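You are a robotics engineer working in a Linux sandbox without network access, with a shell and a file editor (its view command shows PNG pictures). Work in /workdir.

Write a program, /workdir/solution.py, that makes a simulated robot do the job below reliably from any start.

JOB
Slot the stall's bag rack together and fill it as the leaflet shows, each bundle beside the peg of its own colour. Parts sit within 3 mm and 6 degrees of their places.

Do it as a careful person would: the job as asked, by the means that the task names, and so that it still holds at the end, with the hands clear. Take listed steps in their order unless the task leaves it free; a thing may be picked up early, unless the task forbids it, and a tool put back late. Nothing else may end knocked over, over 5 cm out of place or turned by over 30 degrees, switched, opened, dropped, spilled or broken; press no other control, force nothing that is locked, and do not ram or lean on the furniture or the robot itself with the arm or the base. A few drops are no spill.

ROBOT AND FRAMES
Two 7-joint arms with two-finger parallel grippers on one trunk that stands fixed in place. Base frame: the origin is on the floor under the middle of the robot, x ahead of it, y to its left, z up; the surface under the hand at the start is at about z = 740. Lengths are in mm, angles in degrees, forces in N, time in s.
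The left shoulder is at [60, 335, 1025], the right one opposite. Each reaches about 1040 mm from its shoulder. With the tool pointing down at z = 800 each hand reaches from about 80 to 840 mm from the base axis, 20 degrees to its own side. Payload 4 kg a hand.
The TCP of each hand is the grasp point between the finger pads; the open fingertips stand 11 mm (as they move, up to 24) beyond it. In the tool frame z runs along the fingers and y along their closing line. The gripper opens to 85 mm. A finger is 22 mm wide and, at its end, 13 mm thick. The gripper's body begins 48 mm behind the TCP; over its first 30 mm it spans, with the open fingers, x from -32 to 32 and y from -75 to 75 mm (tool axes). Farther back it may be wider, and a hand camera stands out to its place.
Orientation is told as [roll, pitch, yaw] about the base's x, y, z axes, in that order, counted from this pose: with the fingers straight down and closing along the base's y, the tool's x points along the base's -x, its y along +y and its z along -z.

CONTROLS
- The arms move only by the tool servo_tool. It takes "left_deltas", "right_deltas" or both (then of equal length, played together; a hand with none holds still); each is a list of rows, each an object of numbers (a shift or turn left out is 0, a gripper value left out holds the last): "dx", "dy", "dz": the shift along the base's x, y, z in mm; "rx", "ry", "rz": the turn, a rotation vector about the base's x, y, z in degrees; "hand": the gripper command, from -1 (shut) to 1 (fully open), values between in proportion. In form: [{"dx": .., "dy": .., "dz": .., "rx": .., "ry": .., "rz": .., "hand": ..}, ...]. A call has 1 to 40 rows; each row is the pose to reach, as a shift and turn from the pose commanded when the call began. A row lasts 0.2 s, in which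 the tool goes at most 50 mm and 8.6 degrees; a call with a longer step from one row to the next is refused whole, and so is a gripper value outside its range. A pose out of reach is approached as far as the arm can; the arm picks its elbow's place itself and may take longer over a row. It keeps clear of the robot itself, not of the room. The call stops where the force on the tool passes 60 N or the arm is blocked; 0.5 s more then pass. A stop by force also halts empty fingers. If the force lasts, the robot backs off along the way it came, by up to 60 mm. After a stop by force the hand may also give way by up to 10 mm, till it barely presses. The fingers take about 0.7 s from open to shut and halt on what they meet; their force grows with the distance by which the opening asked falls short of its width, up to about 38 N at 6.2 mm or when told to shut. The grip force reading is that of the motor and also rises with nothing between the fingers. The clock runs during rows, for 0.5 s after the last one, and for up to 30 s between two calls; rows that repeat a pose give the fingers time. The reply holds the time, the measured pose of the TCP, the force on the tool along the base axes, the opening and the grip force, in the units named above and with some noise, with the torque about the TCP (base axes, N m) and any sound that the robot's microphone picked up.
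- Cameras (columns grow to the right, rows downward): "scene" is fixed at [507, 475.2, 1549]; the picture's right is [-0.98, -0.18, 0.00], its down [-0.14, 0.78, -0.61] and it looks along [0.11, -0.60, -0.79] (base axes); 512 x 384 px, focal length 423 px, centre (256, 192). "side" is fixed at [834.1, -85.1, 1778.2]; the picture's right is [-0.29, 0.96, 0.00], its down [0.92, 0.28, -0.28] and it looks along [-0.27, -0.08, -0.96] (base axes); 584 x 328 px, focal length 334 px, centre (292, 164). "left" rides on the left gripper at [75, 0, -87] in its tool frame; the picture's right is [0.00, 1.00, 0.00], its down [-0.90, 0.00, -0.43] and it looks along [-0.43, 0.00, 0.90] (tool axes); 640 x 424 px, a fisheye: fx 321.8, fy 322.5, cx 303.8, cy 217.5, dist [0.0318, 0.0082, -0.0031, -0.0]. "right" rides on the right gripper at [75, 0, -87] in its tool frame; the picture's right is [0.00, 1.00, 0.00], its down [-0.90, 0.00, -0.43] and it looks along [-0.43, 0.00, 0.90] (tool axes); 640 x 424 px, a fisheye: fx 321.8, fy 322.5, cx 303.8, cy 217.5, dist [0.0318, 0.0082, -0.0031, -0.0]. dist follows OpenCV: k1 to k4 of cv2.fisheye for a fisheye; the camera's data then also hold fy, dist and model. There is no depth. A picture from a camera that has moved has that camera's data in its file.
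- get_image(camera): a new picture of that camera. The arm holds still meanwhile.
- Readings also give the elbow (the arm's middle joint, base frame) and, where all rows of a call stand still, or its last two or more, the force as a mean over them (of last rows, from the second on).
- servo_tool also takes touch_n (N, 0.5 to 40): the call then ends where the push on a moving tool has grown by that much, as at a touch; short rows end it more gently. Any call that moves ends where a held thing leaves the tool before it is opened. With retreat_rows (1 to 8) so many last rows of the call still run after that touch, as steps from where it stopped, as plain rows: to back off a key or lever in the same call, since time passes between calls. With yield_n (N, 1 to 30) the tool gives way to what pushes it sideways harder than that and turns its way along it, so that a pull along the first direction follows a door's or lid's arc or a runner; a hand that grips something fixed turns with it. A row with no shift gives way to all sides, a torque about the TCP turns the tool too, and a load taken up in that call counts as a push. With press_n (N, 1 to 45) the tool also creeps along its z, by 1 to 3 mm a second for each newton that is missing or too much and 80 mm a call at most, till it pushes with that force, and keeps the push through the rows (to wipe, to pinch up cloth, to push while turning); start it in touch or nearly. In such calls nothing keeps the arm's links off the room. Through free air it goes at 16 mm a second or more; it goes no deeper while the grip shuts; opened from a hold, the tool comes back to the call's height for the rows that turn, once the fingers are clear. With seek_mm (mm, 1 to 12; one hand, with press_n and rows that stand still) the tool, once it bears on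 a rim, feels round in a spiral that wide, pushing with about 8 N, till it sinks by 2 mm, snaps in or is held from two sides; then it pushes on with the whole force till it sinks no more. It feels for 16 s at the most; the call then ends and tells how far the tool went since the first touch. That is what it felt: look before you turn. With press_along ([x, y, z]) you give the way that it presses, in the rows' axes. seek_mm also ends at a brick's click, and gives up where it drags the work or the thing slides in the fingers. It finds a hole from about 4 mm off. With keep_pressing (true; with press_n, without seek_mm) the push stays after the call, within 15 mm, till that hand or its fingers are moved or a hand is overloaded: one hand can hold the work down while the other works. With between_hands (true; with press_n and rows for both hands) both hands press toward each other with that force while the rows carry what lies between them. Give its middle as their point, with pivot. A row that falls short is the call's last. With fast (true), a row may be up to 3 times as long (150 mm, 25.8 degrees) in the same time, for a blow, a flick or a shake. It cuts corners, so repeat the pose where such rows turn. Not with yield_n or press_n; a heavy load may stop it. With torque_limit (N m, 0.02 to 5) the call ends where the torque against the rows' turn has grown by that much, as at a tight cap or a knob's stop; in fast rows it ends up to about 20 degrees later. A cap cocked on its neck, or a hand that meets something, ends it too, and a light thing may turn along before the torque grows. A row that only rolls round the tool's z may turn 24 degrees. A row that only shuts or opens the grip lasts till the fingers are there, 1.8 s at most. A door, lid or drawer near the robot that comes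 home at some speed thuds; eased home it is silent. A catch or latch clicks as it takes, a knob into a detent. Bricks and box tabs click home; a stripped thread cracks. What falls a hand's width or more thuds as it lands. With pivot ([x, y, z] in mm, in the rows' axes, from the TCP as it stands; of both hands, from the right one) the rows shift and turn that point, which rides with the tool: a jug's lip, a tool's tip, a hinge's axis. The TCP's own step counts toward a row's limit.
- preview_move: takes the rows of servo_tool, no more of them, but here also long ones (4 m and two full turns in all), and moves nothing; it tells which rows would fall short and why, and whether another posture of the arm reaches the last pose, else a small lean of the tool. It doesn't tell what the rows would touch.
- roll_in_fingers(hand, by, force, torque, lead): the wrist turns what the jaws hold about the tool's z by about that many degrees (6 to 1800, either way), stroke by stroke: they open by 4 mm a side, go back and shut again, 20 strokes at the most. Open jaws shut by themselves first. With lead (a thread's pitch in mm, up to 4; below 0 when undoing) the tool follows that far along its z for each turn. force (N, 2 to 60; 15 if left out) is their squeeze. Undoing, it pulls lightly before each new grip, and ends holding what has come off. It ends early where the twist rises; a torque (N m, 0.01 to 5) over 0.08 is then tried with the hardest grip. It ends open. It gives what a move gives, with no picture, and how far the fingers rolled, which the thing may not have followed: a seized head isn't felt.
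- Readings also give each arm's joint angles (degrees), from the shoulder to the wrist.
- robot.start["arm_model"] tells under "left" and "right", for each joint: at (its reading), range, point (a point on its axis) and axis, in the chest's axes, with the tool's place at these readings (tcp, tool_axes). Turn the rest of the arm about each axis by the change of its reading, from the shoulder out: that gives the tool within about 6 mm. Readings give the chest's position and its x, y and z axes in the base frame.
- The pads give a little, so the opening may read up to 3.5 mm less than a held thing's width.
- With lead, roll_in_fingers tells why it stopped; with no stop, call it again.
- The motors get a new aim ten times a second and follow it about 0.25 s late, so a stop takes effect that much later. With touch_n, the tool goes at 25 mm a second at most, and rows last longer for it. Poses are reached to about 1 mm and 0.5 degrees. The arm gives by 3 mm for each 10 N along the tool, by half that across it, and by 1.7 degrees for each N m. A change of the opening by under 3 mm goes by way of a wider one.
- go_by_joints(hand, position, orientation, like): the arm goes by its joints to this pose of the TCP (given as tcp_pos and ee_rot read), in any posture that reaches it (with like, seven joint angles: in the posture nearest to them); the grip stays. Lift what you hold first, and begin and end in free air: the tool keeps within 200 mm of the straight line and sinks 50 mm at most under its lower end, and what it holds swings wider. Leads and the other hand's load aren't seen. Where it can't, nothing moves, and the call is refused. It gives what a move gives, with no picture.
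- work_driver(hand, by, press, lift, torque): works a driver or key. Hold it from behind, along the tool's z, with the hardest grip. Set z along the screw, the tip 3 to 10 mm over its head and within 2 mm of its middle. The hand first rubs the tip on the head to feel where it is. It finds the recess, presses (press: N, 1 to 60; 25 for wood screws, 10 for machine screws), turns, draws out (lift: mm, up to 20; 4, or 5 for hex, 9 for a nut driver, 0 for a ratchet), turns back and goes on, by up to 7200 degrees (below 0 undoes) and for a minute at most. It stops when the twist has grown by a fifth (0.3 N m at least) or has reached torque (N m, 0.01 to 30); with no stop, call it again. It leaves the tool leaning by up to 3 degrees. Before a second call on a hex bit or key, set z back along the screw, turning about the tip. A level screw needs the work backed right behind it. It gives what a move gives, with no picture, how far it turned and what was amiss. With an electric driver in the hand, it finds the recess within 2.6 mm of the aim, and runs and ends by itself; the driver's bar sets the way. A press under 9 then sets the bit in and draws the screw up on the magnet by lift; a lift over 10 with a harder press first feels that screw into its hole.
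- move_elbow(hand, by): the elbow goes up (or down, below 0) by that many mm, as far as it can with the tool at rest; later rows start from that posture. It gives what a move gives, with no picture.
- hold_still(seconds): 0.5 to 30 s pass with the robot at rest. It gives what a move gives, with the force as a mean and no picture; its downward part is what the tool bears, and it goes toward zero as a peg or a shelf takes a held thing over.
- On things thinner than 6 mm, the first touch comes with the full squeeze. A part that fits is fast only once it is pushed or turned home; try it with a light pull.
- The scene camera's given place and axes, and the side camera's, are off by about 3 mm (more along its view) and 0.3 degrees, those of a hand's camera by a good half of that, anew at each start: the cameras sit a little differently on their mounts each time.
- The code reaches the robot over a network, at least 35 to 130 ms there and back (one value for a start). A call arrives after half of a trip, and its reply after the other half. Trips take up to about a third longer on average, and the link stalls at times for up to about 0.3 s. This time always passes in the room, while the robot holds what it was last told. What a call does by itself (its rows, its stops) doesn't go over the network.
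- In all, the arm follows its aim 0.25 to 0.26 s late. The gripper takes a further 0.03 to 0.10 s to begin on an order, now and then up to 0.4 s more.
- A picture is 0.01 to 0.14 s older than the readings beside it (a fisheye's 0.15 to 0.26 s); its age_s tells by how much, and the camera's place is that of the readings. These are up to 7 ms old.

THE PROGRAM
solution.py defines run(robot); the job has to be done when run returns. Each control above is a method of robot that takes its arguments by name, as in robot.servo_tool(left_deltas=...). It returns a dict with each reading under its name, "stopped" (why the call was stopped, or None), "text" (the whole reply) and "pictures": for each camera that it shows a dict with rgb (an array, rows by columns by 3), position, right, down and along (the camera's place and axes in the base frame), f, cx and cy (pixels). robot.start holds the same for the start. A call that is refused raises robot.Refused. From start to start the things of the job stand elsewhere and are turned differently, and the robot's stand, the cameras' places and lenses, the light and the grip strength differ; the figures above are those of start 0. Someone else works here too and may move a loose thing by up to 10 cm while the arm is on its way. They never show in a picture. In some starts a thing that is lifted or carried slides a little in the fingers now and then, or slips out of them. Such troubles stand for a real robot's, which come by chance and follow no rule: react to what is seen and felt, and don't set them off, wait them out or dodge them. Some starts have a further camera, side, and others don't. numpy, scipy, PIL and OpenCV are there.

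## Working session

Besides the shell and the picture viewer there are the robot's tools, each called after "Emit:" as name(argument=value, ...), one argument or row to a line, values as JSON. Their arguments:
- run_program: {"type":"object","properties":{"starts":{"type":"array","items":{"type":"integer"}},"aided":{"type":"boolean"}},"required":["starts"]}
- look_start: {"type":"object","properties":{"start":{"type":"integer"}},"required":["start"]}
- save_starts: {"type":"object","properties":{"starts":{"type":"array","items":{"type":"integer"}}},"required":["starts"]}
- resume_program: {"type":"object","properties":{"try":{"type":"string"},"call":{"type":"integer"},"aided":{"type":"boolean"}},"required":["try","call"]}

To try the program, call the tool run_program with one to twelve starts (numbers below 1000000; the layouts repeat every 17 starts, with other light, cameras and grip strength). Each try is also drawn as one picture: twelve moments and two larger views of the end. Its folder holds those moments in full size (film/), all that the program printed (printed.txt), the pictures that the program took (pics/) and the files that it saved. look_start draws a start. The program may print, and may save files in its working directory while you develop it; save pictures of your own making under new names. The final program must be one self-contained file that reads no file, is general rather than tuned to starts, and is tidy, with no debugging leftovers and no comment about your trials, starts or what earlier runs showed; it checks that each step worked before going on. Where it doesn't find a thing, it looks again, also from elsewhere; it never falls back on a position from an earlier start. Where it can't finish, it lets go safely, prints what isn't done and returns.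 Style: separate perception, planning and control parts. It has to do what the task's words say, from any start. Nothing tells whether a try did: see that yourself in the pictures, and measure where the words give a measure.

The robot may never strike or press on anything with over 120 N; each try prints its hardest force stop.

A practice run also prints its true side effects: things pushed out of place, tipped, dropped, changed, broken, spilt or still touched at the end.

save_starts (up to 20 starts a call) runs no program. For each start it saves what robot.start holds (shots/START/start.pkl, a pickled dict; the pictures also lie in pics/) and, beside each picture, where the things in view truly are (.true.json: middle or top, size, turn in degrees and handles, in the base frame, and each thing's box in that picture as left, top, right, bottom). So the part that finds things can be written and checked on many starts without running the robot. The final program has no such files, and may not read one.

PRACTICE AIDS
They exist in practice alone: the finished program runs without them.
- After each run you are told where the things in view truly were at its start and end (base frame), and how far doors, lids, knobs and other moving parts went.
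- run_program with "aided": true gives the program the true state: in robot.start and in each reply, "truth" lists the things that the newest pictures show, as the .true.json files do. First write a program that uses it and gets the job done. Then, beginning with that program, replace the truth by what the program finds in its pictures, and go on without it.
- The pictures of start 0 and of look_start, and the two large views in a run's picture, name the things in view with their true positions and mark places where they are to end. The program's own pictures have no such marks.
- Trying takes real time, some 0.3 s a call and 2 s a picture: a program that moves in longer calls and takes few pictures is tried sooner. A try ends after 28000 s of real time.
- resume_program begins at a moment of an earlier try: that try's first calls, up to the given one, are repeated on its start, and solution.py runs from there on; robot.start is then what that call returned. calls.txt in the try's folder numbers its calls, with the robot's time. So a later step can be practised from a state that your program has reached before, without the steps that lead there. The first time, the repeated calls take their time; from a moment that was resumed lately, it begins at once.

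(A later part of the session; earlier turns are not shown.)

```bash
cd /workdir; cat src/70_job.py
```

```text
# ======================================================================================================
# The job
# ======================================================================================================

class Job:
    HOVERS = (50.0, 16.0)             # how far above its first possible contact a held part is looked at
    LEFT_STOPS = ((-80, 250, 90), (100, 250, 90), (60, 230, 180), (0, 300, 270))
    RIGHT_STOPS = ((0, -60, 90), (-130, -350, 90), (0, -350, 90), (130, -350, 90), (120, -300, 180), (100, -230, 270),
                   (-80, -230, 270))
    LAST_STOPS = ((-30, -130, 270), (30, -60, 180), (-30, 40, 90))
    MOST_STEPS, MOST_TROUBLES = 100, 7

    def __init__(self, robot):
        self.robot = robot
        self.hands = self.left, self.right = Hand(robot, 'left'), Hand(robot, 'right')
        self.left.other, self.right.other = self.right, self.left
        self.scene = Scene()
        self.observer = Observer(self.scene)
        self.planner = Planner(self.scene, [self.left.arm, self.right.arm])
        self.surveys = 0

    def hand_of(self, arm):
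        return self.left if arm is self.left.arm else self.right

    # ---- getting about

    def way(self, hand, goal, opening=None):
        """The legs of a clear way to a pose, direct or round by the hand's own side; None if there is none."""
        arm, other = hand.arm, hand.other
        room = hand.body(opening), self.scene.obstacles(), other.boxes() + other.load().at(other.pose)
        goal = arm.pulled_in(goal)
        if legs := route(arm, hand.pose, goal, *room, hand.spin):
            return legs
        back = route(arm, arm.parked(), goal, *room, None)
        out = back and route(arm, hand.pose, arm.parked(), *room, hand.spin)
        return out and out + back

    def park(self, hand):
        """Send a hand aside; an empty one goes by its joints if it finds no plain way or its shoulder is wound up."""
        legs = self.way(hand, hand.arm.parked())
        if (not (legs and hand.follow(legs)) or hand.wound_up) and not hand.part:
            hand.rise(max(TABLE + 290 - hand.pose[2, 3], 0))
            hand.swing_to(hand.arm.parked())

    def travel(self, hand, goal, opening=None):
        """Take a hand to a pose by a clear way, sending the other hand aside if need be."""
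        if hand.wound_up and not hand.part:
            self.park(hand)
        other, legs = hand.other, self.way(hand, goal, opening)
        crossing = hand.arm.sign * (goal[1, 3] - other.pose[1, 3]) < 0
        if legs is None or crossing and not other.part:
            self.park(other)
            legs = self.way(hand, goal, opening)
        if legs is None:
            raise Setback(f'no clear way for the {hand.side} hand')
        arrived = hand.follow(legs, opening)
        self.check_grip(hand)
        if not arrived:
            raise Setback(f'the {hand.side} hand fell short')

    def check_grip(self, hand):
        if hand.part and not hand.holds(hand.span):
            part, hand.part = hand.part, None
            self.scene.lose(part, hand.pose @ hand.grip)
            print('LOST', part, 'width', hand.width, 'at', place_of(hand.pose).round())  # DBG
            raise Lost(f'the {part} slipped out')

    # ---- looking

    def fixed_shots(self, pictures):
        arms = self.left.boxes() + self.right.boxes()
        return [Shot(picture, arms) for name, picture in pictures.items() if name not in ('left', 'right')]

    def tour(self, hand, centre, stops):
        """Pictures from above, at stops given as x and y from a centre, and yaw; a blocked stop is left out."""
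        shots = []
        for x, y, yaw in stops:
            goal = level(centre[0] + x, centre[1] + y, TABLE + 250 + 130 * bool(hand.part), yaw) @ DOWN
            while hand.arm.margin(goal) < 10 and goal[0, 3] > 400:
                goal = shift(-10) @ goal
            with contextlib.suppress(Setback):
                self.travel(hand, goal, None if hand.part else 85.0)
                shots.append(hand.look())
        return shots

    def first_look(self):
        """Locate the hands' cameras on their mounts; returns the pictures of the start."""
        pictures = self.robot.start['pictures']
        for hand in self.hands:
            mount = camera_mount(pictures[hand.side], hand.pose)
            hand.mount = hand.mount if mount is None else mount
        shots = [hand.shot_of(pictures[hand.side]) for hand in self.hands] + self.fixed_shots(pictures)
        self.observer.find_rack(shots)
        return shots

    def survey(self, others):
        """Look over the whole table, each time from slightly other places, and find anew all that is not seated."""
        scene, observer = self.scene, self.observer
        for hand in self.hands:
            if hand.pose[2, 3] < TABLE + 220:
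                hand.rise(TABLE + 240 - hand.pose[2, 3])
        centre = place_of(scene.middle()) + apply(turn(Z, 137 * self.surveys), 30 * X) * bool(self.surveys)
        shots = self.tour(self.left, centre, self.LEFT_STOPS) + self.tour(self.right, centre, self.RIGHT_STOPS)
        self.surveys += 1
        if not observer.find_rack(shots):
            raise Lost('the base is not to be seen')
        observer.recheck(shots)
        observer.find_missing(shots)
        print('missing', [str(part) for part in scene.parts if not part.place], list(scene.frames))  # DBG
        for part in scene.parts:
            if not part.place and not part.held:
                self.search(part, shots)
        scene.table = table_map([*shots, *others], scene.boxes())

    def inspect(self):
        """Look over the finished rack; tells whether all that can work loose still sits as it should."""
        shots = self.observer.tie(self.tour(self.right, place_of(self.scene.middle()), self.LAST_STOPS))
        for part in self.scene.parts:
            if part.shape not in (SIDE, WALL):
                self.observer.check_place(part, part.seat, shots, 0.6)
        return not self.scene.due()

    def search(self, part, shots):
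        """Look from all round for a part that the survey has not found standing."""
        observer = self.observer
        shots = observer.tie(shots)
        guess = observer.locate_fallen(part, shots)
        for pose in (guess and guess.pose, part.last):
            if pose is not None and not part.place:
                closer = observer.tie(self.circle(place_of(pose)))
                observer.find_fallen(part, shots, closer)
        print('FOUND', part, part.place and (place_of(self.scene.pose(part.place)).round(), self.scene.pose(part.place)[2, :3].round(2), part.place.frame, part.place.awry, round(part.place.depth)))  # DBG

    def circle(self, spot):
        """Pictures of a place on the table from all round."""
        shots = []
        hands = [hand for hand in self.hands if not hand.part]
        for eyes in np.split(eyes_round(np.r_[spot[:2], TABLE + 50], 330, (30,)), 6):
            for hand, pose in self.planner.lookouts([(hand, hand.arm, hand.pose) for hand in hands], eyes, spot)[:4]:
                try:
                    self.travel(hand, pose, 85.0)
                except Setback:
                    continue
                shots.append(hand.look())
                break
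        return shots

    def watch(self, hand):
        """Bring the other hand to where it sees the part that this one holds; tells whether there is such a place."""
        watcher = hand.other
        if watcher.wound_up:
            self.park(watcher)
        posts = self.planner.watchposts(watcher.arm, watcher.pose, hand.part, hand.pose @ hand.grip, hand.pose, hand.boxes())
        for post in posts[:6]:
            if distance(post, watcher.pose) < 0.01 and watcher.width > 80:
                return True
            if legs := self.way(watcher, post, 85.0):
                return watcher.follow(legs, 85.0)
        return False

    def look_at(self, hand, target, watched):
        """Pictures of a place from the working hand and the watching one, tied to the place's fixture."""
        shots = [hand.look()] + ([hand.other.look()] if watched else [])
        if target.frame == 'table':
            return shots
        tied = self.observer.register(target.frame, shots, hand.load().at(hand.pose).grown(1.0))
        if not tied:
            raise Lost(f'the {target.frame} is not where it was')
        return tied

    # ---- one move

    def reach_for(self, hand, move, way_out):
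        """Bring the open fingers round a part, looking at it on the way; returns the part's pose as gripped."""
        scene, part = self.scene, move.part
        planned = scene.pose(part.place)
        tool = scene.frames[part.place.frame] @ move.pick.local @ move.grasp
        height = max(45.0, TABLE + BUNDLE.size[2] + 40 - tool[2, 3]) if move.target else APPROACH
        self.travel(hand, shift(*height * way_out) @ tool, move.pick.opening)
        for above in (35.0, 0.0) if height > 75 else (0.0,):
            if not self.observer.confirm(part, [hand.look()]):
                scene.lose(part)
                raise Lost(f'the {part} is not where it was')
            goal = scene.pose(part.place) @ inv(planned) @ tool
            if distance(goal, tool) > 6 or length(untwist(inv(tool) @ goal)[3:]) > 12:
                raise Setback(f'the {part} has moved')
            hand.glide(shift(*(place_of(hand.pose - goal) @ way_out - 3) * way_out) @ goal)
            stop = shift(*above * way_out) @ goal
            if move.target:
                clear = hand.feel(stop, 5.0) or distance(hand.pose, stop) < 3
            else:
                clear = self.sound(hand, stop, finger_reach(move.width) - finger_reach(move.pick.opening))
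            if not clear:
                hand.feel(shift(*40 * way_out) @ hand.pose, 15.0)
                raise Lost(f'the fingers met something on their way to the {part}')
        return goal @ inv(move.grasp)

    def sound(self, hand, goal, growth):
        """Go to a pose where the fingertips, which grow longer as they shut, will just clear what the part lies on."""
        if hand.feel(goal @ shift(z=-6), 4.0):
            hand.advance(growth + 9, 3.0, 2.0)
        print('   sounded', untwist(inv(goal) @ hand.pose).round(1), round(growth, 1))  # DBG
        hand.advance(-growth - 0.5)
        return distance(hand.pose, goal) < 4

    def pick(self, hand, move):
        """Grip a part and lift it clear."""
        part = move.part
        way_out = Z if move.target else -(self.scene.pose(part.place) @ move.grasp)[:3, 2]
        gripped, depth = self.reach_for(hand, move, way_out), part.place.depth
        hand.shut()
        print('   width', hand.width)  # DBG
        if hand.holds(move.width, 3.0 if move.target else 10.0):
            hand.take(part, move.grasp, move.width, gripped)
            free = hand.rise(depth + 10, 20.0) or (not move.target and hand.advance(-30.0, 20.0))
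            if free and not move.target:
                hand.rise(90.0)
            self.check_grip(hand)
            if free:
                return
            hand.part = None
            self.scene.lose(part, gripped)
        hand.open(move.pick.opening)
        hand.feel(shift(*50 * way_out) @ hand.pose, 15.0)
        raise Lost(f'the {part} could not be lifted')

    def examine(self, hand):
        """See how a part is held that was not gripped in the usual way, or that may have shifted since."""
        watched = self.watch(hand)
        if not watched:
            x, y, z = place_of(self.scene.middle()) + 330 * Z - place_of(hand.pose)
            self.travel(hand, shift(min(x, 0), y + 60 * hand.arm.sign, z) @ hand.pose)
            watched = self.watch(hand)
        shots = [hand.look()] + ([hand.other.look()] if watched else [])
        hand.grip = self.observer.examine(hand.part, hand.pose, hand.grip, shots)

    def take_over(self, hand, move):
        """Take a part from the other hand in mid-air."""
        giver, part = hand.other, move.part
        turned = inv(giver.grip) @ inv(move.offer) @ move.pick.local
        ready = move.pick.local @ move.grasp @ shift(z=-MEETING_APPROACH)
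        self.travel(giver, move.offer)
        self.travel(hand, ready, move.pick.opening)
        self.travel(giver, move.offer)
        if distance(hand.pose, ready) > 15:
            raise Setback('the hands found no way to meet')
        grip = self.observer.in_hand(part, giver.pose, giver.grip, [giver.look(), hand.look()])
        giver.grip = giver.grip if grip is None else grip
        gripped = giver.pose @ giver.grip @ turned
        goal = gripped @ move.grasp
        if hand.glide(goal @ shift(z=-50)) and hand.feel(goal, 4.0):
            hand.shut()
        print('   taken', hand.width, untwist(inv(goal) @ hand.pose).round(1), hand.reading('wrist_force'))  # DBG
        if not hand.holds(move.width, 3.0):
            hand.open(move.pick.opening)
            hand.glide(goal @ shift(z=-MEETING_APPROACH))
            self.check_grip(giver)
            raise Setback(f'the {part} could not be handed over')
        giver.open(giver.width + 14)
        giver.part = None
        hand.take(part, move.grasp, move.width, gripped)
        giver.advance(-APPROACH)
        giver.glide(giver.pose @ shift(z=APPROACH - MEETING_APPROACH))
        self.check_grip(hand)

    def sight(self, hand, target, option, watched):
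        """Measure the held part and its place; returns the tool's pose with the part in it, and whether it was seen."""
        shots = self.look_at(hand, target, watched)
        grip = self.observer.in_hand(hand.part, hand.pose, hand.grip, shots)
        hand.grip = hand.grip if grip is None else grip
        return self.scene.frames[target.frame] @ option.local @ inv(hand.grip), grip is not None

    def align(self, hand, target, option, height, watched):
        """Bring the held part to a height over its place, by sight; returns the tool's pose with the part in it."""
        goal = self.scene.frames[target.frame] @ option.local @ inv(hand.grip)
        for _ in range(3):
            hand.feel(shift(z=height) @ goal, 8.0)
            self.check_grip(hand)
            before, (goal, _) = goal, self.sight(hand, target, option, watched)
            change = untwist(inv(before) @ goal)
            print('   change', change.round(1))  # DBG
            if length(change[:3]) < 4 and length(change[3:]) < 1.5:
                break
        return goal

    def lower(self, hand, goal, target, option):
        """Lower the held part to a tool pose, feeling for the way in where it bears early; tells whether it got there."""
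        def short():
            return hand.pose[2, 3] - goal[2, 3]

        hand.feel(shift(z=max(target.depth, option.drop) + 6) @ goal, 6.0)
        if option.drop:
            return hand.feel(shift(z=option.drop) @ goal, 5.0, 3.0)
        hand.feel(shift(z=-12) @ goal, 5.0, 3.0)
        for _ in range(2):
            self.check_grip(hand)
            before = short()
            print('   short', round(short(), 1), (place_of(hand.pose) - place_of(goal)).round(1))  # DBG
            if before < 2.5 or not target.depth or (hand.part.shape is PEG and not target.snug):
                break
            hand.seek(3.0)
            print('   sought', round(short(), 1), (place_of(hand.pose) - place_of(goal)).round(1))  # DBG
            if short() > before - 2:
                break
        return short() < 3.5

    def put(self, hand, target, option):
        """Set the held part into a place, let go of it and check where it rests."""
        scene, part = self.scene, hand.part
        high, low = max(target.depth, option.drop) + np.array(self.HOVERS)
        self.travel(hand, shift(z=high) @ scene.frames[target.frame] @ option.local @ inv(hand.grip))
        watched = self.watch(hand)
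        for attempt in range(4):
            if attempt != 1:
                self.align(hand, target, option, high, watched)
            goal = self.align(hand, target, option, low, watched)
            if self.lower(hand, goal, target, option):
                goal, seen = self.sight(hand, target, option, watched)
                error = untwist(inv(shift(z=option.drop) @ goal @ hand.grip) @ hand.pose @ hand.grip)
                print('   home', seen, error.round(1))  # DBG
                if not target.depth or (length(error[:3]) < 5 and length(error[3:]) < 5):
                    break
            hand.rise(low - (hand.pose[2, 3] - goal[2, 3]), 25.0)
            self.check_grip(hand)
        else:
            raise Setback(f'the {part} does not go in')
        if part.shape in (SIDE, WALL, POST, SIGN) or target.snug:
            hand.feel(shift(z=-15) @ hand.pose, 9.0, 2.5)
        hand.open(option.opening)
        place = Place(target.frame, option.local, target.depth)
        hand.part, part.held, part.place = None, False, place
        hand.rise(45.0)
        if not self.observer.check_place(part, place, self.look_at(hand, target, watched)):
            scene.lose(part)
            raise Lost(f'the {part} is not where it was put')
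        if part.place is not place and target.frame != 'table':
            raise Setback(f'the {part} does not sit right')

    def lay_down(self, hand):
        """Lay a held part that can go nowhere else on the bare table, however it hangs."""
        part, goal = hand.part, self.planner.last_resort(hand.arm, hand.load(), hand.width)
        self.travel(hand, shift(z=25) @ goal)
        hand.feel(shift(z=-15) @ goal, 4.0)
        hand.open(min(hand.width + 20, 85))
        hand.part = None
        self.scene.lose(part, hand.pose @ hand.grip)
        hand.rise(80.0)
        raise Lost(f'the {part} had to be laid down')

    def make(self, move):
        hand = self.hand_of(move.arm)
        print('MOVE', move.part, hand.side, 'pick' * bool(move.pick), 'offer' * (move.offer is not None), move.target and (move.target.frame, place_of(move.target.local).round().tolist(), move.put.drop), 'pad', apply(move.grasp, 14 * Z).round(), move.grasp[:3, 2].round(1), round(move.cost), 't', self.left.readings['t'])  # DBG
        try:
            if move.offer is not None:
                self.take_over(hand, move)
            elif move.pick:
                self.pick(hand, move)
            if move.target:
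                self.put(hand, move.target, move.put)
        except Setback:
            self.planner.failed(move)
            raise

    # ---- the steps

    def step(self, troubles):
        """Make one move: on with a part that is held, or else the next that the leaflet asks for."""
        for hand in self.hands:
            if hand.part:
                move = None
                if len(troubles) < 4:
                    self.examine(hand)
                    self.check_grip(hand)
                    regrip = bool(troubles) and not isinstance(troubles[-1], Lost)
                    move = self.planner.onward(hand.part, hand.arm, inv(hand.grip), max(hand.span, hand.width), regrip)
                return self.make(move) if move else self.lay_down(hand)
        move = self.planner.next_move()
        if move is None:
            raise Lost(f'no way was found to bring the {self.scene.due()[0]} into the rack')
        return self.make(move)

    def debug_hook(self):  # DBG
        pass  # DBG

    def work(self):
        """Go through the leaflet's steps, one move at a time; troubles are the setbacks since the last good move."""
        troubles = []
        for _ in range(self.MOST_STEPS):
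            try:
                if not self.surveys or troubles and isinstance(troubles[-1], Lost):
                    self.survey([] if self.surveys else self.first_look())
                    self.debug_hook()  # DBG
                if not self.scene.due() and self.inspect():
                    return
                self.step(troubles)
                troubles = []
            except (Setback, self.robot.Refused) as setback:
                troubles.append(setback)
                print('Setback:', setback)
                if len(troubles) > self.MOST_TROUBLES:
                    return

    def finish(self):
        """Let go of anything still held, take the hands clear, and tell how the job stands."""
        for hand in self.hands:
            with contextlib.suppress(Setback, self.robot.Refused):
                if hand.part:
                    self.lay_down(hand)
            with contextlib.suppress(Setback, self.robot.Refused):
                self.park(hand)
        left = [str(part) for part in self.scene.parts if not part.seat]
        print(f'Not done; not in the rack: {", ".join(left)}.' if left else 'Done: the rack is built and filled.')


def run(robot):
    job = Job(robot)
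    try:
        job.work()
    finally:
        job.finish()
```

```bash
cd /workdir; cat src/55_plan.py
```

```text
def route(arm, start, goal, body, obstacles, other_arm, spin):
    """A way up, across and down that keeps the body (boxes in the tool frame) clear, as three legs."""
    ends = np.array([start, goal])
    clear_ends, apart = body.gaps(ends, obstacles), min(40.0, arm.gaps(ends[:1], body, other_arm)[0] - 5)
    reach = length(body.corners()[:, :2]).max()
    best, best_slack = None, -4.0
    for height in np.arange(min(start[2, 3], goal[2, 3]), 1140, 15.0):
        a, b = (shift(z=max(height - end[2, 3], 0)) @ end for end in ends)
        across = arm.between(a, b, np.linspace(0, 1, 41), spin)
        legs = [arm.pulled_in(leg) for leg in (line(start, a, 8), across, line(b, goal, 8))]
        path = np.concatenate(legs)
        needed = np.full(len(path), 24.0)
        for end, clear in zip(ends, clear_ends):
            strayed = length(place_of(path - end)[:, :2]) + reach * length(path[:, :3, 0] - end[:3, 0])
            needed = np.minimum(needed, clear - 1 + 0.4 * strayed)
        slack = (body.gaps(path, obstacles) - needed).min()
        if (slack > best_slack and arm.margin(path[8:-8], strict=False).min() > 0
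                and arm.gaps(path, body, other_arm).min() > apart):
            best, best_slack = legs, slack
            if slack >= 0:
                break
    return best


def eyes_round(target, away, slopes):
    """Points on rings above a target, at some angles from the vertical."""
    return np.array([apply(level(*target, azimuth) @ turn(Y, slope), away * Z)
                     for slope in slopes for azimuth in range(0, 360, 20)])


def poses_seeing(eye, target):
    """Tool poses that put the hand's camera at an eye point, with the target in view and clear of the fingers."""
    toward = swing(-Z, target - eye)
    turns = (Rotation.from_rotvec(np.repeat([[0.0], [0.35], [0.7], [1.0]], 18, 0) * toward, degrees=True)
             * Rotation.from_rotvec(np.tile(np.arange(0, 360, 20), 4)[:, None] * Z, degrees=True))
    poses = np.tile(np.eye(4), (len(turns), 1, 1))
    poses[:, :3, :3] = turns.as_matrix() @ DOWN[:3, :3]
    poses[:, :3, 3] = eye - poses[:, :3, :3] @ place_of(CAMERA_MOUNT)
    return poses[in_view(poses, target)]


def in_view(tools, target):
    cameras = tools @ CAMERA_MOUNT
    right, down, along = np.einsum('ni,nij->jn', target - place_of(cameras), cameras[:, :3, :3])
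    return (abs(right) < 0.5 * along) & (down > -0.42 * along) & (down < 0.03 * along)


def insight(shape, pose, eye, blockers, freedoms):
    """How firmly the edges that an eye sees pin down some of a thing's six freedoms (an information matrix)."""
    lines = shape.edges(apply(inv(pose), eye))
    lines = lines[~blockers.hide(eye, apply(pose, lines[:, :3]))]
    sight = lines[:, :3] - apply(inv(pose), eye)
    normals = np.cross(unit(sight), lines[:, 3:]) * (300 / length(sight))[:, None]
    rows = np.c_[normals, np.cross(lines[:, :3], normals) / shape.size.max() * 2][:, freedoms]
    return rows.T @ rows


# ======================================================================================================
# Planning: grasps and moves
# ======================================================================================================

def pinch(x, z, tilt=0.0, yaw=0.0, skew=0.0):
    """The tool's axes at a point of a part; with no turns it comes from above and closes along the part's y."""
    return shift(x, 0, z) @ turn(Z, yaw) @ turn(X, skew) @ turn(Y, tilt) @ DOWN


def usual(grasp):
    """Whether a grasp is from above, square and near the middle, as it takes to press a part home."""
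    x, _, z = apply(grasp, PAD_DEPTH * Z)
    return grasp[2, 2] < -0.55 and abs(grasp[2, 1]) < 0.07 and abs(x) < 50 and z > 0


class Grasps:
    """Ways to hold a kind of part at one width, as tool poses in its frame, and the turns that leave it the same.

    Each choice is a pinch, how far the fingertips go beyond it, and a cost.
    """

    def __init__(self, width, openings, play, choices, turns=(0, 180)):
        self.width, self.openings, self.play = width, openings, play
        self.poses = np.array([pose @ shift(z=bite - finger_reach(width)) for pose, bite, _ in choices])
        self.costs = np.array([cost for _, _, cost in choices], float)
        self.symmetries = np.array([turn(Z, degrees) for degrees in turns])

    def only(self, pose, width):
        """The one grasp by which a part is held."""
        held = copy.copy(self)
        held.poses, held.costs, held.width = pose[None], np.zeros(1), width
        return held


def plate_grasps(shape, offsets):
    """Grasps on the top edge, best near the first offset, where the camera also sees the plate's end."""
    thickness, top = shape.size[1], shape.size[2] / 2
    return Grasps(thickness, (22.0, 30.0), 10.0,
                  [(pinch(x, top - depth, tilt), 12, 0.04 * abs(x - offsets[0]) + abs(tilt - 2) / 12 + (24 - depth) / 3)
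                   for x in offsets for depth in (24, 14, 12, 9, 6) for tilt in (0, -10, 10, -20, 20, -30, 30, -40, 40, 50)])


GRASPS = {
    SIDE: plate_grasps(SIDE, (-24, 0, 24)),
    WALL: plate_grasps(WALL, (-22, 0, 22)),
    SIGN: plate_grasps(SIGN, (-20, 0, 20, 40)),
    POST: Grasps(16.0, (28.0, 36.0), 10.0,
                 [(pinch(0, z, tilt, yaw), 12, 0.07 * abs(tilt) + (z - 44) / 3)
                  for z in (44, 54) for yaw in (0, 90) for tilt in range(-40, 51, 10)]),
    BUNDLE: Grasps(34.0, (41.0, 46.0, 54.0, 68.0), 6.0,
                   [(pinch(x, 57.5 - depth, tilt), 6, 0.06 * abs(x) + 0.08 * abs(tilt) + 0.75 * (28 - depth))
                    for x in (0, -20, 20, -40, 40) for tilt in (0, -12, 12, -24, 24, 36) for depth in (16, 22, 28)]),
    PEG: Grasps(19.0, (26.0, 32.0), 7.0,
                [(pinch(side * x, z, side * tilt), bite, cost) for side in (1, -1) for x, z, tilt, bite, cost in (
                    (0, 4, 0, 10, 0), (0, 4, 6, 10, 0), (0, 4, 10, 9, 0.2), (0, 3, 15, 8, 0.5), (4.5, 4, 0, 10, 0.7),
                    (4.5, 4, 5, 10, 0.7), (5.5, 5, -2.5, 9, 1.5), (0, 1, 30, 4, 2), (0, -0.4, 45, 1, 3),
                    (0, 2.4, 60, 3.5, 3), (0, 3, 75, 5.5, 2), (0, 0, 90, 8, 1), (0, 5, 90, 8, 2), (0, -5, 90, 8, 2),
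                    (0, -3, 105, 5.5, 2), (0, -2.4, 120, 3.5, 3), (0, 0.4, 135, 1, 3))], range(0, 360, 15))}


def all_round(width, openings, choices):
    """Grasps on a box, repeated on its opposite sides."""
    flips = [np.eye(4), *(turn(axis, 180) for axis in (X, Y, Z))]
    return Grasps(width, openings, 10.0, [(flip @ pose, bite, cost) for flip in flips for pose, bite, cost in choices], (0,))


def edge_grasps(shape, openings, depths, skews=(0,)):
    """Grasps across a flat thing's thickness, anywhere round its edge."""
    end, _, top = shape.size / 2
    spots = [(x, top, 0) for x in np.linspace(14 - end, end - 14, 9)] + [(end, z, 90) for z in (14 - top, 0, top - 14)]
    return all_round(shape.size[1], openings, [
        (shift(x, 0, z) @ turn(Y, side) @ pinch(0, 10 - depth, tilt, skew=skew), 10,
         0.03 * abs(x) + 0.05 * abs(tilt) + 0.3 * abs(skew) + 0.4 * (depths[0] - depth))
        for x, z, side in spots for depth in depths for tilt in (0, -25, 25, -50, 50) for skew in skews
        if not skew or (abs(x) < 40 and abs(tilt) < 30)])


def face_grasps(shape):
    """Grasps across a plate's height, for one that lies on its face; the shallow ones keep the fingers off the table."""
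    _, thickness, height = shape.size
    return all_round(height, (height + 9, 84.0), [
        (turn(X, 90) @ pinch(x, thickness / 2, tilt), thickness + beyond - 11 * np.sin(np.radians(abs(tilt))),
         4 + 0.03 * abs(x) + 0.25 * abs(tilt) - 0.5 * beyond)
        for x in (-76, -38, -20, 20, 38, 76) for tilt in (0, -12, 12, -24, 24) for beyond in (-1, 7)])


def post_grasps():
    """Grasps anywhere along a post; the shallow ones keep the fingers off the table that it lies on."""
    tilts = (0, 25, 45, 68, 90)
    bites = [(tilt, 12) for tilt in tilts]
    bites += [(tilt, (7 - 11 * np.cos(np.radians(tilt))) / np.sin(np.radians(tilt))) for tilt in tilts[2:]]
    return all_round(16.0, (26.0, 36.0), [(pinch(0, z, side * tilt, yaw), bite, 0.02 * z + 0.3 * (12 - bite))
                                          for tilt, bite in bites for side in (1, -1) for z in (58, 44, 30, 10)
                                          for yaw in (0, 90)])


# Grasps for parts that have fallen, or that the usual ones do not reach.
RESCUES = {shape: [edge_grasps(shape, (16.0, 24.0), (22, 13)), face_grasps(shape)] for shape in (SIDE, WALL, SIGN)}
RESCUES |= {BUNDLE: [edge_grasps(BUNDLE, (41.0, 46.0, 54.0, 68.0), (28, 18), (0, -12, 12, -21, 21))],
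            POST: [post_grasps()], PEG: []}

# Poses in mid-air, above the rack, among which one is sought where both hands can hold a part.
MEETINGS = (np.array([level(x, 0, TABLE + z, yaw) @ turn(X, lean) for x in (440, 520, 600) for z in (260, 320)
                      for yaw in (0, -25, 25, -50, 50) for lean in (0, -25, 25)])[:, None]
            @ np.array([turn(Y, roll) for roll in range(0, 360, 15)])).reshape(-1, 4, 4)
APPROACH, MEETING_APPROACH = 70.0, 130.0


def clearance_cost(gaps):
    return np.where(gaps > 0, 10 / np.maximum(gaps, 1.5) - 1 + 12 * np.maximum(1.5 - gaps, 0), np.inf)


@dataclass
class Option:
    """One end of a move: the part's pose as gripped (in the frame of its place), the opening and any drop."""
    local: np.ndarray
    opening: float
    drop: float


@dataclass
class Move:
    """A part's way to its next place; with no pick it is held already, with no target it is only taken up."""
    part: Part
    arm: Arm
    grasp: np.ndarray
    width: float
    cost: float
    pick: Option = None
    target: Place = None
    put: Option = None
    offer: np.ndarray = None          # the other hand's pose, if the part is taken from it


def cheapest(moves):
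    return min((move for move in moves if np.isfinite(move.cost)), key=lambda move: move.cost, default=None)


def cost_of(chain):
    return sum(move.cost + 12 for move in chain) if chain else np.inf


class Planner:
    """Chooses hands, grasps and stops on the way for the scene as it is known."""

    def __init__(self, scene, arms):
        self.scene, self.arms = scene, arms
        self.failures = {(part, arm): [] for part in scene.parts for arm in arms}

    def failed(self, move):
        self.failures[move.part, move.arm].append(move)

    def wear(self, part, arm, grasps):
        """The grasps' costs, raised near those that have failed, so that the next try is made another way."""
        changes = [grasps.poses - move.grasp for move in self.failures[part, arm]]
        return grasps.costs + sum(4 * np.exp(-(length(place_of(change)) / 25) ** 2 - (length(change[:, :3, 2]) / 0.4) ** 2)
                                  for change in changes)

    def variants(self, part, place, picking):
        """The part's poses in the grip at a place, with their costs and drops.

        The closing fingers can tip a plate within its slot, and a bundle can be let go a little above its seat, where
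        the fingers have no room to go down with it.
        """
        shape, local = part.shape, place.local
        if picking and place.frame == 'stand':
            pivot = shift(z=7 - shape.size[2] / 2)
            foot = level(*place_of(local @ pivot), yaw_of(local))
            return [(foot @ turn(X, lean) @ inv(pivot), abs(lean), 0.0) for lean in (0, -2.5, 2.5, -4.5, 4.5)]
        drops = np.arange(9.0, 40.0, 3.0) if shape is BUNDLE and place.depth and not picking else []
        return [(local, 0.0, 0.0)] + [(local, 1 + 0.5 * drop, drop) for drop in drops]

    def options(self, part, place, arm, picking, ignored=(), grasps=None):
        """For each of some grasps, the cost of its best use at a place (or infinity), and that use."""
        grasps, frame = grasps or GRASPS[part.shape], self.scene.frames[place.frame]
        rescue = grasps in RESCUES[part.shape]
        variants = [(pose @ turned, cost, drop) for turned in grasps.symmetries
                    for pose, cost, drop in ([(place.local, 0.0, 0.0)] if rescue else self.variants(part, place, picking))]
        tools = np.array([shift(z=drop) @ frame @ local for local, _, drop in variants])[:, None] @ grasps.poses
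        margins = np.minimum(arm.margin(tools), arm.margin(shift(z=place.depth + 12) @ tools))
        if rescue:
            margins = np.minimum(margins, arm.margin(tools @ shift(z=-APPROACH)))
        margins[arm.margin(arm.pulled_in(shift(z=place.depth + 60) @ tools), strict=False) < 0] = 0
        costs = (np.array([cost for _, cost, _ in variants])[:, None] + 0.08 * np.maximum(45 - margins, 0)
                 + 0.03 * np.maximum(angle(tools[..., :3, 2], -Z) - 45, 0) + 0.01 * np.maximum(-arm.sign * tools[..., 1, 3], 0))
        flattest = 0.1 if rescue else -0.94 if place.snug and not picking else -0.3
        costs[(margins < 1) | (tools[..., 2, 2] > flattest)] = np.inf
        others = self.scene.obstacles([part, *ignored]).near(place_of(self.scene.pose(place)), 420)
        live = np.isfinite(costs)
        costs[live] += clearance_cost(gripper_boxes(grasps.width).gaps(tools[live], others, 10.0))
        live = np.isfinite(costs)
        itself = part.shape.boxes.at(self.scene.pose(place)) if picking and part.shape is not PEG else Boxes()
        widths = np.array(grasps.openings if picking else [grasps.width + grasps.play])
        gaps = np.array([np.minimum(gripper_boxes(width, APPROACH * rescue).gaps(tools[live], others + itself, 10.0),
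                                    (width - grasps.width) / 2 if picking else 10.0) for width in widths])
        openings = np.zeros(costs.shape)
        openings[live] = widths[gaps.argmax(0)]
        costs[live] += clearance_cost(gaps.max(0))
        best = costs.argmin(0)
        return costs.min(0), [Option(variants[v][0], openings[v, g], variants[v][2]) for g, v in enumerate(best)]

    def moves(self, part, stops, ignored=()):
        """The cheapest chain of moves that takes a part to one of the last stops, by way of the earlier ones.

        The stops are given as lists of places; the search takes in one more list at a time, from the last.
        """
        grasps, known = GRASPS[part.shape], {}

        def at(place, arm, picking):
            if (place, arm, picking) not in known:
                known[place, arm, picking] = self.options(part, place, arm, picking, ignored)
            return known[place, arm, picking]

        def hop(source, target):
            found = []
            for arm in self.arms:
                pick_costs, picks = at(source, arm, True)
                if np.isfinite(pick_costs).any():
                    put_costs, puts = at(target, arm, False)
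                    costs = pick_costs + put_costs + self.wear(part, arm, grasps)
                    g = costs.argmin()
                    found.append(Move(part, arm, grasps.poses[g], grasps.width, costs[g], picks[g], target, puts[g]))
            return cheapest(found)
< truncated lines 283-285 >
...*rest] for target, rest in onward if (move := hop(source, target))),
                       key=cost_of, default=None)

        if part.place.awry or not any(np.isfinite(at(part.place, arm, True)[0]).any() for arm in self.arms):
            return self.rescue(part, ignored)
        onward = [(place, []) for place in stops[-1]]
        for places in stops[-2::-1]:
            if (chain := best_chain(part.place, onward)) and cost_of(chain) < 45:
                return chain
            onward += [(place, chain) for place in places if (chain := best_chain(place, onward))]
        return best_chain(part.place, onward) or self.rescue(part, ignored)

    def rescue(self, part, ignored):
        """A chain that takes a part up by any grasp from which there is a way on."""
        found = []
        for grasps, arm in itertools.product(RESCUES[part.shape], self.arms):
            costs, picks = self.options(part, part.place, arm, True, ignored, grasps)
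            costs += self.wear(part, arm, grasps) + [0 if usual(pose) else 6 for pose in grasps.poses]
            found += [Move(part, arm, grasps.poses[g], grasps.width, costs[g], picks[g])
                      for g in np.flatnonzero(np.isfinite(costs))]
        stops, best = self.stops_for(part) if found else [], None
        for move in sorted(found, key=lambda move: move.cost)[:60]:
            if best and best[1].cost < 45 and move.cost > best[0].cost + 3:
                break
            if onward := self.onward(part, move.arm, move.grasp, move.width, stops=stops):
                onward.cost += 50 * (part.shape is not BUNDLE and part in self.scene.due() and onward.target.frame != 'rack')
                best = min(best, [move, onward], key=cost_of)
        return best

    def onward(self, part, arm, grasp, width, regrip=False, stops=None):
        """Where a held part can go: to its seat, to a stop, or to either of them by way of the other hand."""
        held = GRASPS[part.shape].only(grasp, width)
        seats = [[seat] for seat in self.seats(part)] if part in self.scene.due() else []
        stops = (stops or self.stops_for(part))[::-1]
        to_seat, to_stop = (self.set_down, seats), (self.set_down, stops)
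        by_hand = (self.hand_over, seats + stops)
        if regrip or not (part.shape is PEG or usual(grasp)):
            ways = [to_stop, by_hand, to_seat] if regrip or part.shape is BUNDLE else [by_hand, to_stop, to_seat]
        else:
            ways = [to_seat, to_stop, by_hand] if part.shape is BUNDLE else [to_seat, (self.hand_over, seats), to_stop, by_hand]
        return next((move for way, choices in ways for places in choices if (move := way(part, arm, held, places))), None)

    def set_down(self, part, arm, held, places):
        """The best move of a held part to one of some places, but for those where that has failed twice."""
        failed = [move.target for move in self.failures[part, arm] if move.target and not move.pick]
        found = [(*self.options(part, place, arm, False, grasps=held), place) for place in places
                 if sum(distance(place.local, target.local) < 1 for target in failed) < 2]
        return cheapest(Move(part, arm, held.poses[0], held.width, costs[0], None, place, puts[0])
                        for costs, puts, place in found)

    def hand_over(self, part, giver, held, places):
        """The other arm's move that takes a held part over in mid-air and brings it to one of some places."""
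        taker, grasps = self.arms[giver is self.arms[0]], GRASPS[part.shape]
        if part.shape is PEG or not places:
            return None
        opening = grasps.openings[-1]
        giving = (gripper_boxes(held.width) + gripper_boxes(held.width + held.play, APPROACH)).at(held.poses[0])
        tools = (grasps.symmetries[:, None] @ grasps.poses).reshape(-1, 4, 4)
        gaps = np.minimum(gripper_boxes(opening, MEETING_APPROACH).gaps(tools, giving, 30.0),
                          gripper_boxes(opening).gaps(tools @ shift(z=-MEETING_APPROACH), giving, 80.0) - 40)
        found = [self.options(part, place, taker, False) for place in places]
        put_costs = np.array([costs for costs, _ in found])
        costs = clearance_cost((gaps - 5) / 2.5) + np.tile(put_costs.min(0) + self.wear(part, taker, grasps), 2)
        for index in np.argsort(costs)[:8]:
            if np.isfinite(costs[index]) and (pose := self.meeting(giver, held.poses[0], taker, tools[index])) is not None:
                turned, g = divmod(index, len(grasps.poses))
                best = put_costs[:, g].argmin()
                return Move(part, taker, grasps.poses[g], grasps.width, costs[index] + 25,
                            Option(pose @ grasps.symmetries[turned], opening, 0.0), places[best], found[best][1][g],
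                            pose @ held.poses[0])
        return None

    def meeting(self, giver, giving, taker, taking):
        """A pose for a part in mid-air at which both arms reach their grasps on it; None if there is none."""
        across = apply(giving, -giver.hand * Z) - apply(taking, -taker.hand * Z)
        poses = MEETINGS @ turn(swing(giver.sign * across, Y)) @ shift(*-place_of(giving + taking) / 2)
        merits = np.min([arm.margin(poses @ grasp @ shift(z=-back)) for arm, grasp in ((giver, giving), (taker, taking))
                         for back in (0, MEETING_APPROACH)], 0)
        merits = np.where(merits > 12, np.minimum(merits, 70), -np.inf)
        merits -= 40 * np.maximum((poses @ giving)[:, 2, 2], (poses @ taking)[:, 2, 2])
        body = gripper_boxes(85, APPROACH).at(giving) + gripper_boxes(85, MEETING_APPROACH).at(taking)
        best = np.argsort(-merits)[:200]
        best = best[np.isfinite(merits[best]) & (body.gaps(poses[best], self.scene.obstacles(), 60.0) > 45)]
        return poses[best[0]] if len(best) and length(across) > 230 else None

    def free_places(self, part, yaws):
        """For each arm and yaw, the two nearest places on the bare table that have room round them."""
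        scene = self.scene
        points, room = scene.table
        here = place_of(scene.pose(part.place) if part.place else scene.frames['rack'])
        obstacles = scene.boxes([part])
        if part.shape is BUNDLE:
            busy = [PEG.boxes.at(scene.pose(peg.place)) for peg in scene.all(PEG) if peg.place]
            busy += [scene.FIXTURES[name].boxes.at(scene.frames[name]) for name in ('rack', 'stand')]
            obstacles += sum(busy, Boxes()).grown(65)
        rest = shift(z=PEG.RADIUS) @ turn(Y, 90) if part.shape is PEG else shift(z=part.shape.size[2] / 2)
        spots = points[(room > 30) & (points[:, :2] % 10 == 0).all(1)]
        spots = spots[np.argsort(length(spots - here))]
        found = []
        for yaw, arm in itertools.product(yaws, self.arms):
            poses = np.tile(level(0, 0, 0, yaw) @ rest, (len(spots), 1, 1))
            poses[:, :3, 3] += spots
            above = np.tile(turn(Z, 180) @ DOWN, (len(spots), 1, 1))
            above[:, :3, 3] = spots + 140 * Z
            poses = poses[arm.margin(above) > 0]
            corners = apply(poses, part.shape.boxes.corners())[..., :2]
            cells = np.clip(np.round((corners - points[0, :2]) / 5), 0, (points[-1, :2] - points[0, :2]) / 5).astype(int)
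            poses = poses[room.reshape(-1, int(np.ptp(points[:, 0]) / 5) + 1)[cells[..., 1], cells[..., 0]].min(1) > 12]
            poses = poses[part.shape.boxes.gaps(poses, obstacles, 80.0) > (70 if part.shape is PEG else 28)]
            for _ in range(2):
                found += [Place('table', pose) for pose in poses[:1]]
                poses = poses[(length(place_of(poses)[:, None] - place_of(poses[:1])) > 70).all(1)]
        return found

    def last_resort(self, arm, load, width):
        """A tool pose, fingers down, that lays a load on the roomiest bit of table within reach."""
        points, room = self.scene.table
        room = np.minimum(room, self.scene.boxes().distances(points).min(1))
        poses = np.tile(turn(Z, 180) @ DOWN, (len(points), 1, 1))
        corners = apply(poses[0], (load + gripper_boxes(width)).corners())
        poses[:, :3, 3] = points - [*apply(poses[0], place_of(load.poses[0]))[:2], corners[:, 2].min()]
        return poses[np.argmax(np.minimum(room, 170) + np.minimum(arm.margin(shift(z=100) @ poses) - 20, 0) * 10)]

    def stops_for(self, part):
        """Where a part can be set down to be gripped anew, as lists in the order in which it would pass them."""
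        scene = self.scene
        bare = not any(other.seat or scene.on_rack(other) for other in scene.parts if other is not part)
        if part.shape is PEG:
            on_base = [Place('rack', level(0, y, PEG.RADIUS, yaw) @ turn(Y, 90))
                       for yaw in range(0, 360, 90) for y in (-50, 30)]
            in_sockets = [Place('rack', shift(x, POST_Y, PEG.HALF), SOCKET_DEPTH) for x in (-POST_X, POST_X)]
            in_bar = [Place('bar', shift(x, 0, PEG.HALF), SOCKET_DEPTH, True) for x in BAR_HOLES]
            return [on_base if bare else self.free_places(part, range(0, 360, 90)), scene.vacant(in_sockets),
                    scene.vacant(in_bar)]
        if part.shape is BUNDLE:
            on_base = [Place('rack', level(0, y, BUNDLE.size[2] / 2)) for y in (-50, 0)]
            return [on_base if bare else [], self.free_places(part, (0, 90))]
        if part.shape is POST:
            return [scene.vacant([Place('bar', post_in_bar(np.eye(4), x), SOCKET_DEPTH) for x in BAR_POSTS])]
        height = STAND_FLOOR + part.shape.size[2] / 2
        slots = STAND_SLOTS if part.shape is SIGN else STAND_SLOTS[1:-1]      # one of the end slots is narrower
        return [scene.vacant([Place('stand', shift(0, y, height), STAND.size[2] - STAND_FLOOR) for y in slots])]

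    def chain(self, part, stops):
        """The moves that bring a part to one of the last stops, led by any that clear bundles out of its way."""
        best = self.moves(part, stops)
        if cost_of(best) < 40 * len(best or ()):
            return best
        here = place_of(self.scene.pose(part.place))
        loose = [other for other in self.scene.all(BUNDLE) if other is not part and other.place and not other.seat
                 and BUNDLE.boxes.at(self.scene.pose(other.place)).distances(here[None]).min() < 110]
        aside = {other: self.moves(other, self.stops_for(other)) for other in loose}
        for count in (1, 2, 3):
            for blockers in itertools.combinations([other for other in loose if aside[other]], count):
                if rest := self.moves(part, stops, blockers):
                    best = min(best, [move for other in blockers for move in aside[other]] + rest, key=cost_of)
        return best

    def seats(self, part):
        """A part's open seats; the farthest is to be filled first, so as not to hide the others."""
        return sorted(self.scene.open_seats(part), key=lambda seat: -round(self.scene.pose(seat)[0, 3] / 30))

    def to_seat(self, part):
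        return self.chain(part, [*self.stops_for(part), self.seats(part)[:1]])

    def next_move(self):
        """What to do next, by the leaflet's order; None if there is no way on.

        Fallen things are first taken up and stray ones taken off the rack, and lying pegs are stood in the bar while
        the bare base still leaves room to turn them.
        """
        scene = self.scene
        loose = [part for part in scene.parts if part.place and not part.seat]
        todo = [part for part in loose if part in scene.due()]
        strays = [part for part in loose if part.place.awry or (part not in todo and scene.on_rack(part))]
        lying = [part for part in loose if part.shape is PEG and scene.pose(part.place)[2, 2] < 0.9
                 and not any(other.seat for other in scene.parts)]
        for parts in (strays, lying):
            if chain := min((self.chain(part, self.stops_for(part)) for part in parts), key=cost_of, default=None):
                return chain[0]
        todo = [part for part in todo if not part.place.awry]
        for parts in [[part for part in todo if scene.on_rack(part)], *([part] for part in todo if part.shape is BUNDLE), todo]:
            if chain := min(map(self.to_seat, parts), key=cost_of, default=None):
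                return chain[0]
        return None

    def lookouts(self, hands, eyes, spot):
        """Poses that see a spot from one of some eye points, best first, for hands given with their arms and poses."""
        obstacles = self.scene.obstacles() + Boxes.spanning((0, 1500, -1500, 1500, TABLE, TABLE + 150))
        target, found = np.r_[spot[:2], TABLE + 50], []
        for (hand, arm, present), eye in itertools.product(hands, eyes):
            poses = poses_seeing(eye, target)
            poses = poses[arm.margin(poses) > 15]
            poses = poses[gripper_boxes(85).gaps(poses, obstacles, 40.0) > 30]
            if len(poses):
                effort = (length(place_of(poses - present)) / 1500 + length((poses - present)[:, :3, 0]) / 8
                          + np.maximum(60 - arm.margin(poses), 0) / 200 - arm.sign * spot[1] / 500
                          + length(eye - eyes.mean(0)) / 300)
                found.append((effort.min(), hand, poses[effort.argmin()]))
        return [(hand, pose) for _, hand, pose in sorted(found, key=lambda entry: entry[0])]

    def watchposts(self, arm, present, part, pose, tool, working):
        """Poses from which an idle hand's camera adds most to the working hand's own view of a part, best first."""
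        blockers = self.scene.boxes([part]) + working
        target = place_of(pose) - 0.3 * part.shape.size[2] * Z
        freedoms = sliding_freedoms(inv(tool) @ pose)
        own = insight(part.shape, pose, place_of(tool @ CAMERA_MOUNT), blockers, freedoms) + 0.05 * np.eye(freedoms.sum())
        obstacles = self.scene.obstacles() + Boxes.spanning((0, 1500, -1500, 1500, TABLE, TABLE + 110))
        swept = sum((working.at(shift(z=z)) for z in (-110, -55, 15)), Boxes())
        body, found = gripper_boxes(85), []
        choices = [poses_seeing(eye, target) for eye in eyes_round(target, 320, (30, 45, 58))]
        for poses in [present[None][in_view(present[None], target)], *choices]:
            poses = poses[arm.margin(poses) > 20]
            poses = poses[body.gaps(poses, obstacles, 40.0) > 30]
            poses = poses[arm.gaps(poses, body, swept) > 50]
            if len(poses):
                seen = insight(part.shape, pose, place_of(poses[0] @ CAMERA_MOUNT), blockers, freedoms)
                effort = (length(place_of(poses - present)) / 1500 + length((poses - present)[:, :3, 0]) / 8
                          + np.maximum(60 - arm.margin(poses), 0) / 200)
                merit = np.log(np.linalg.eigvalsh(own + seen)[0]) - effort.min() + 0.3 * (effort.min() < 0.02)
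                found.append((merit, poses[effort.argmin()]))
        return [pose for _, pose in sorted(found, key=lambda entry: -entry[0])]
```

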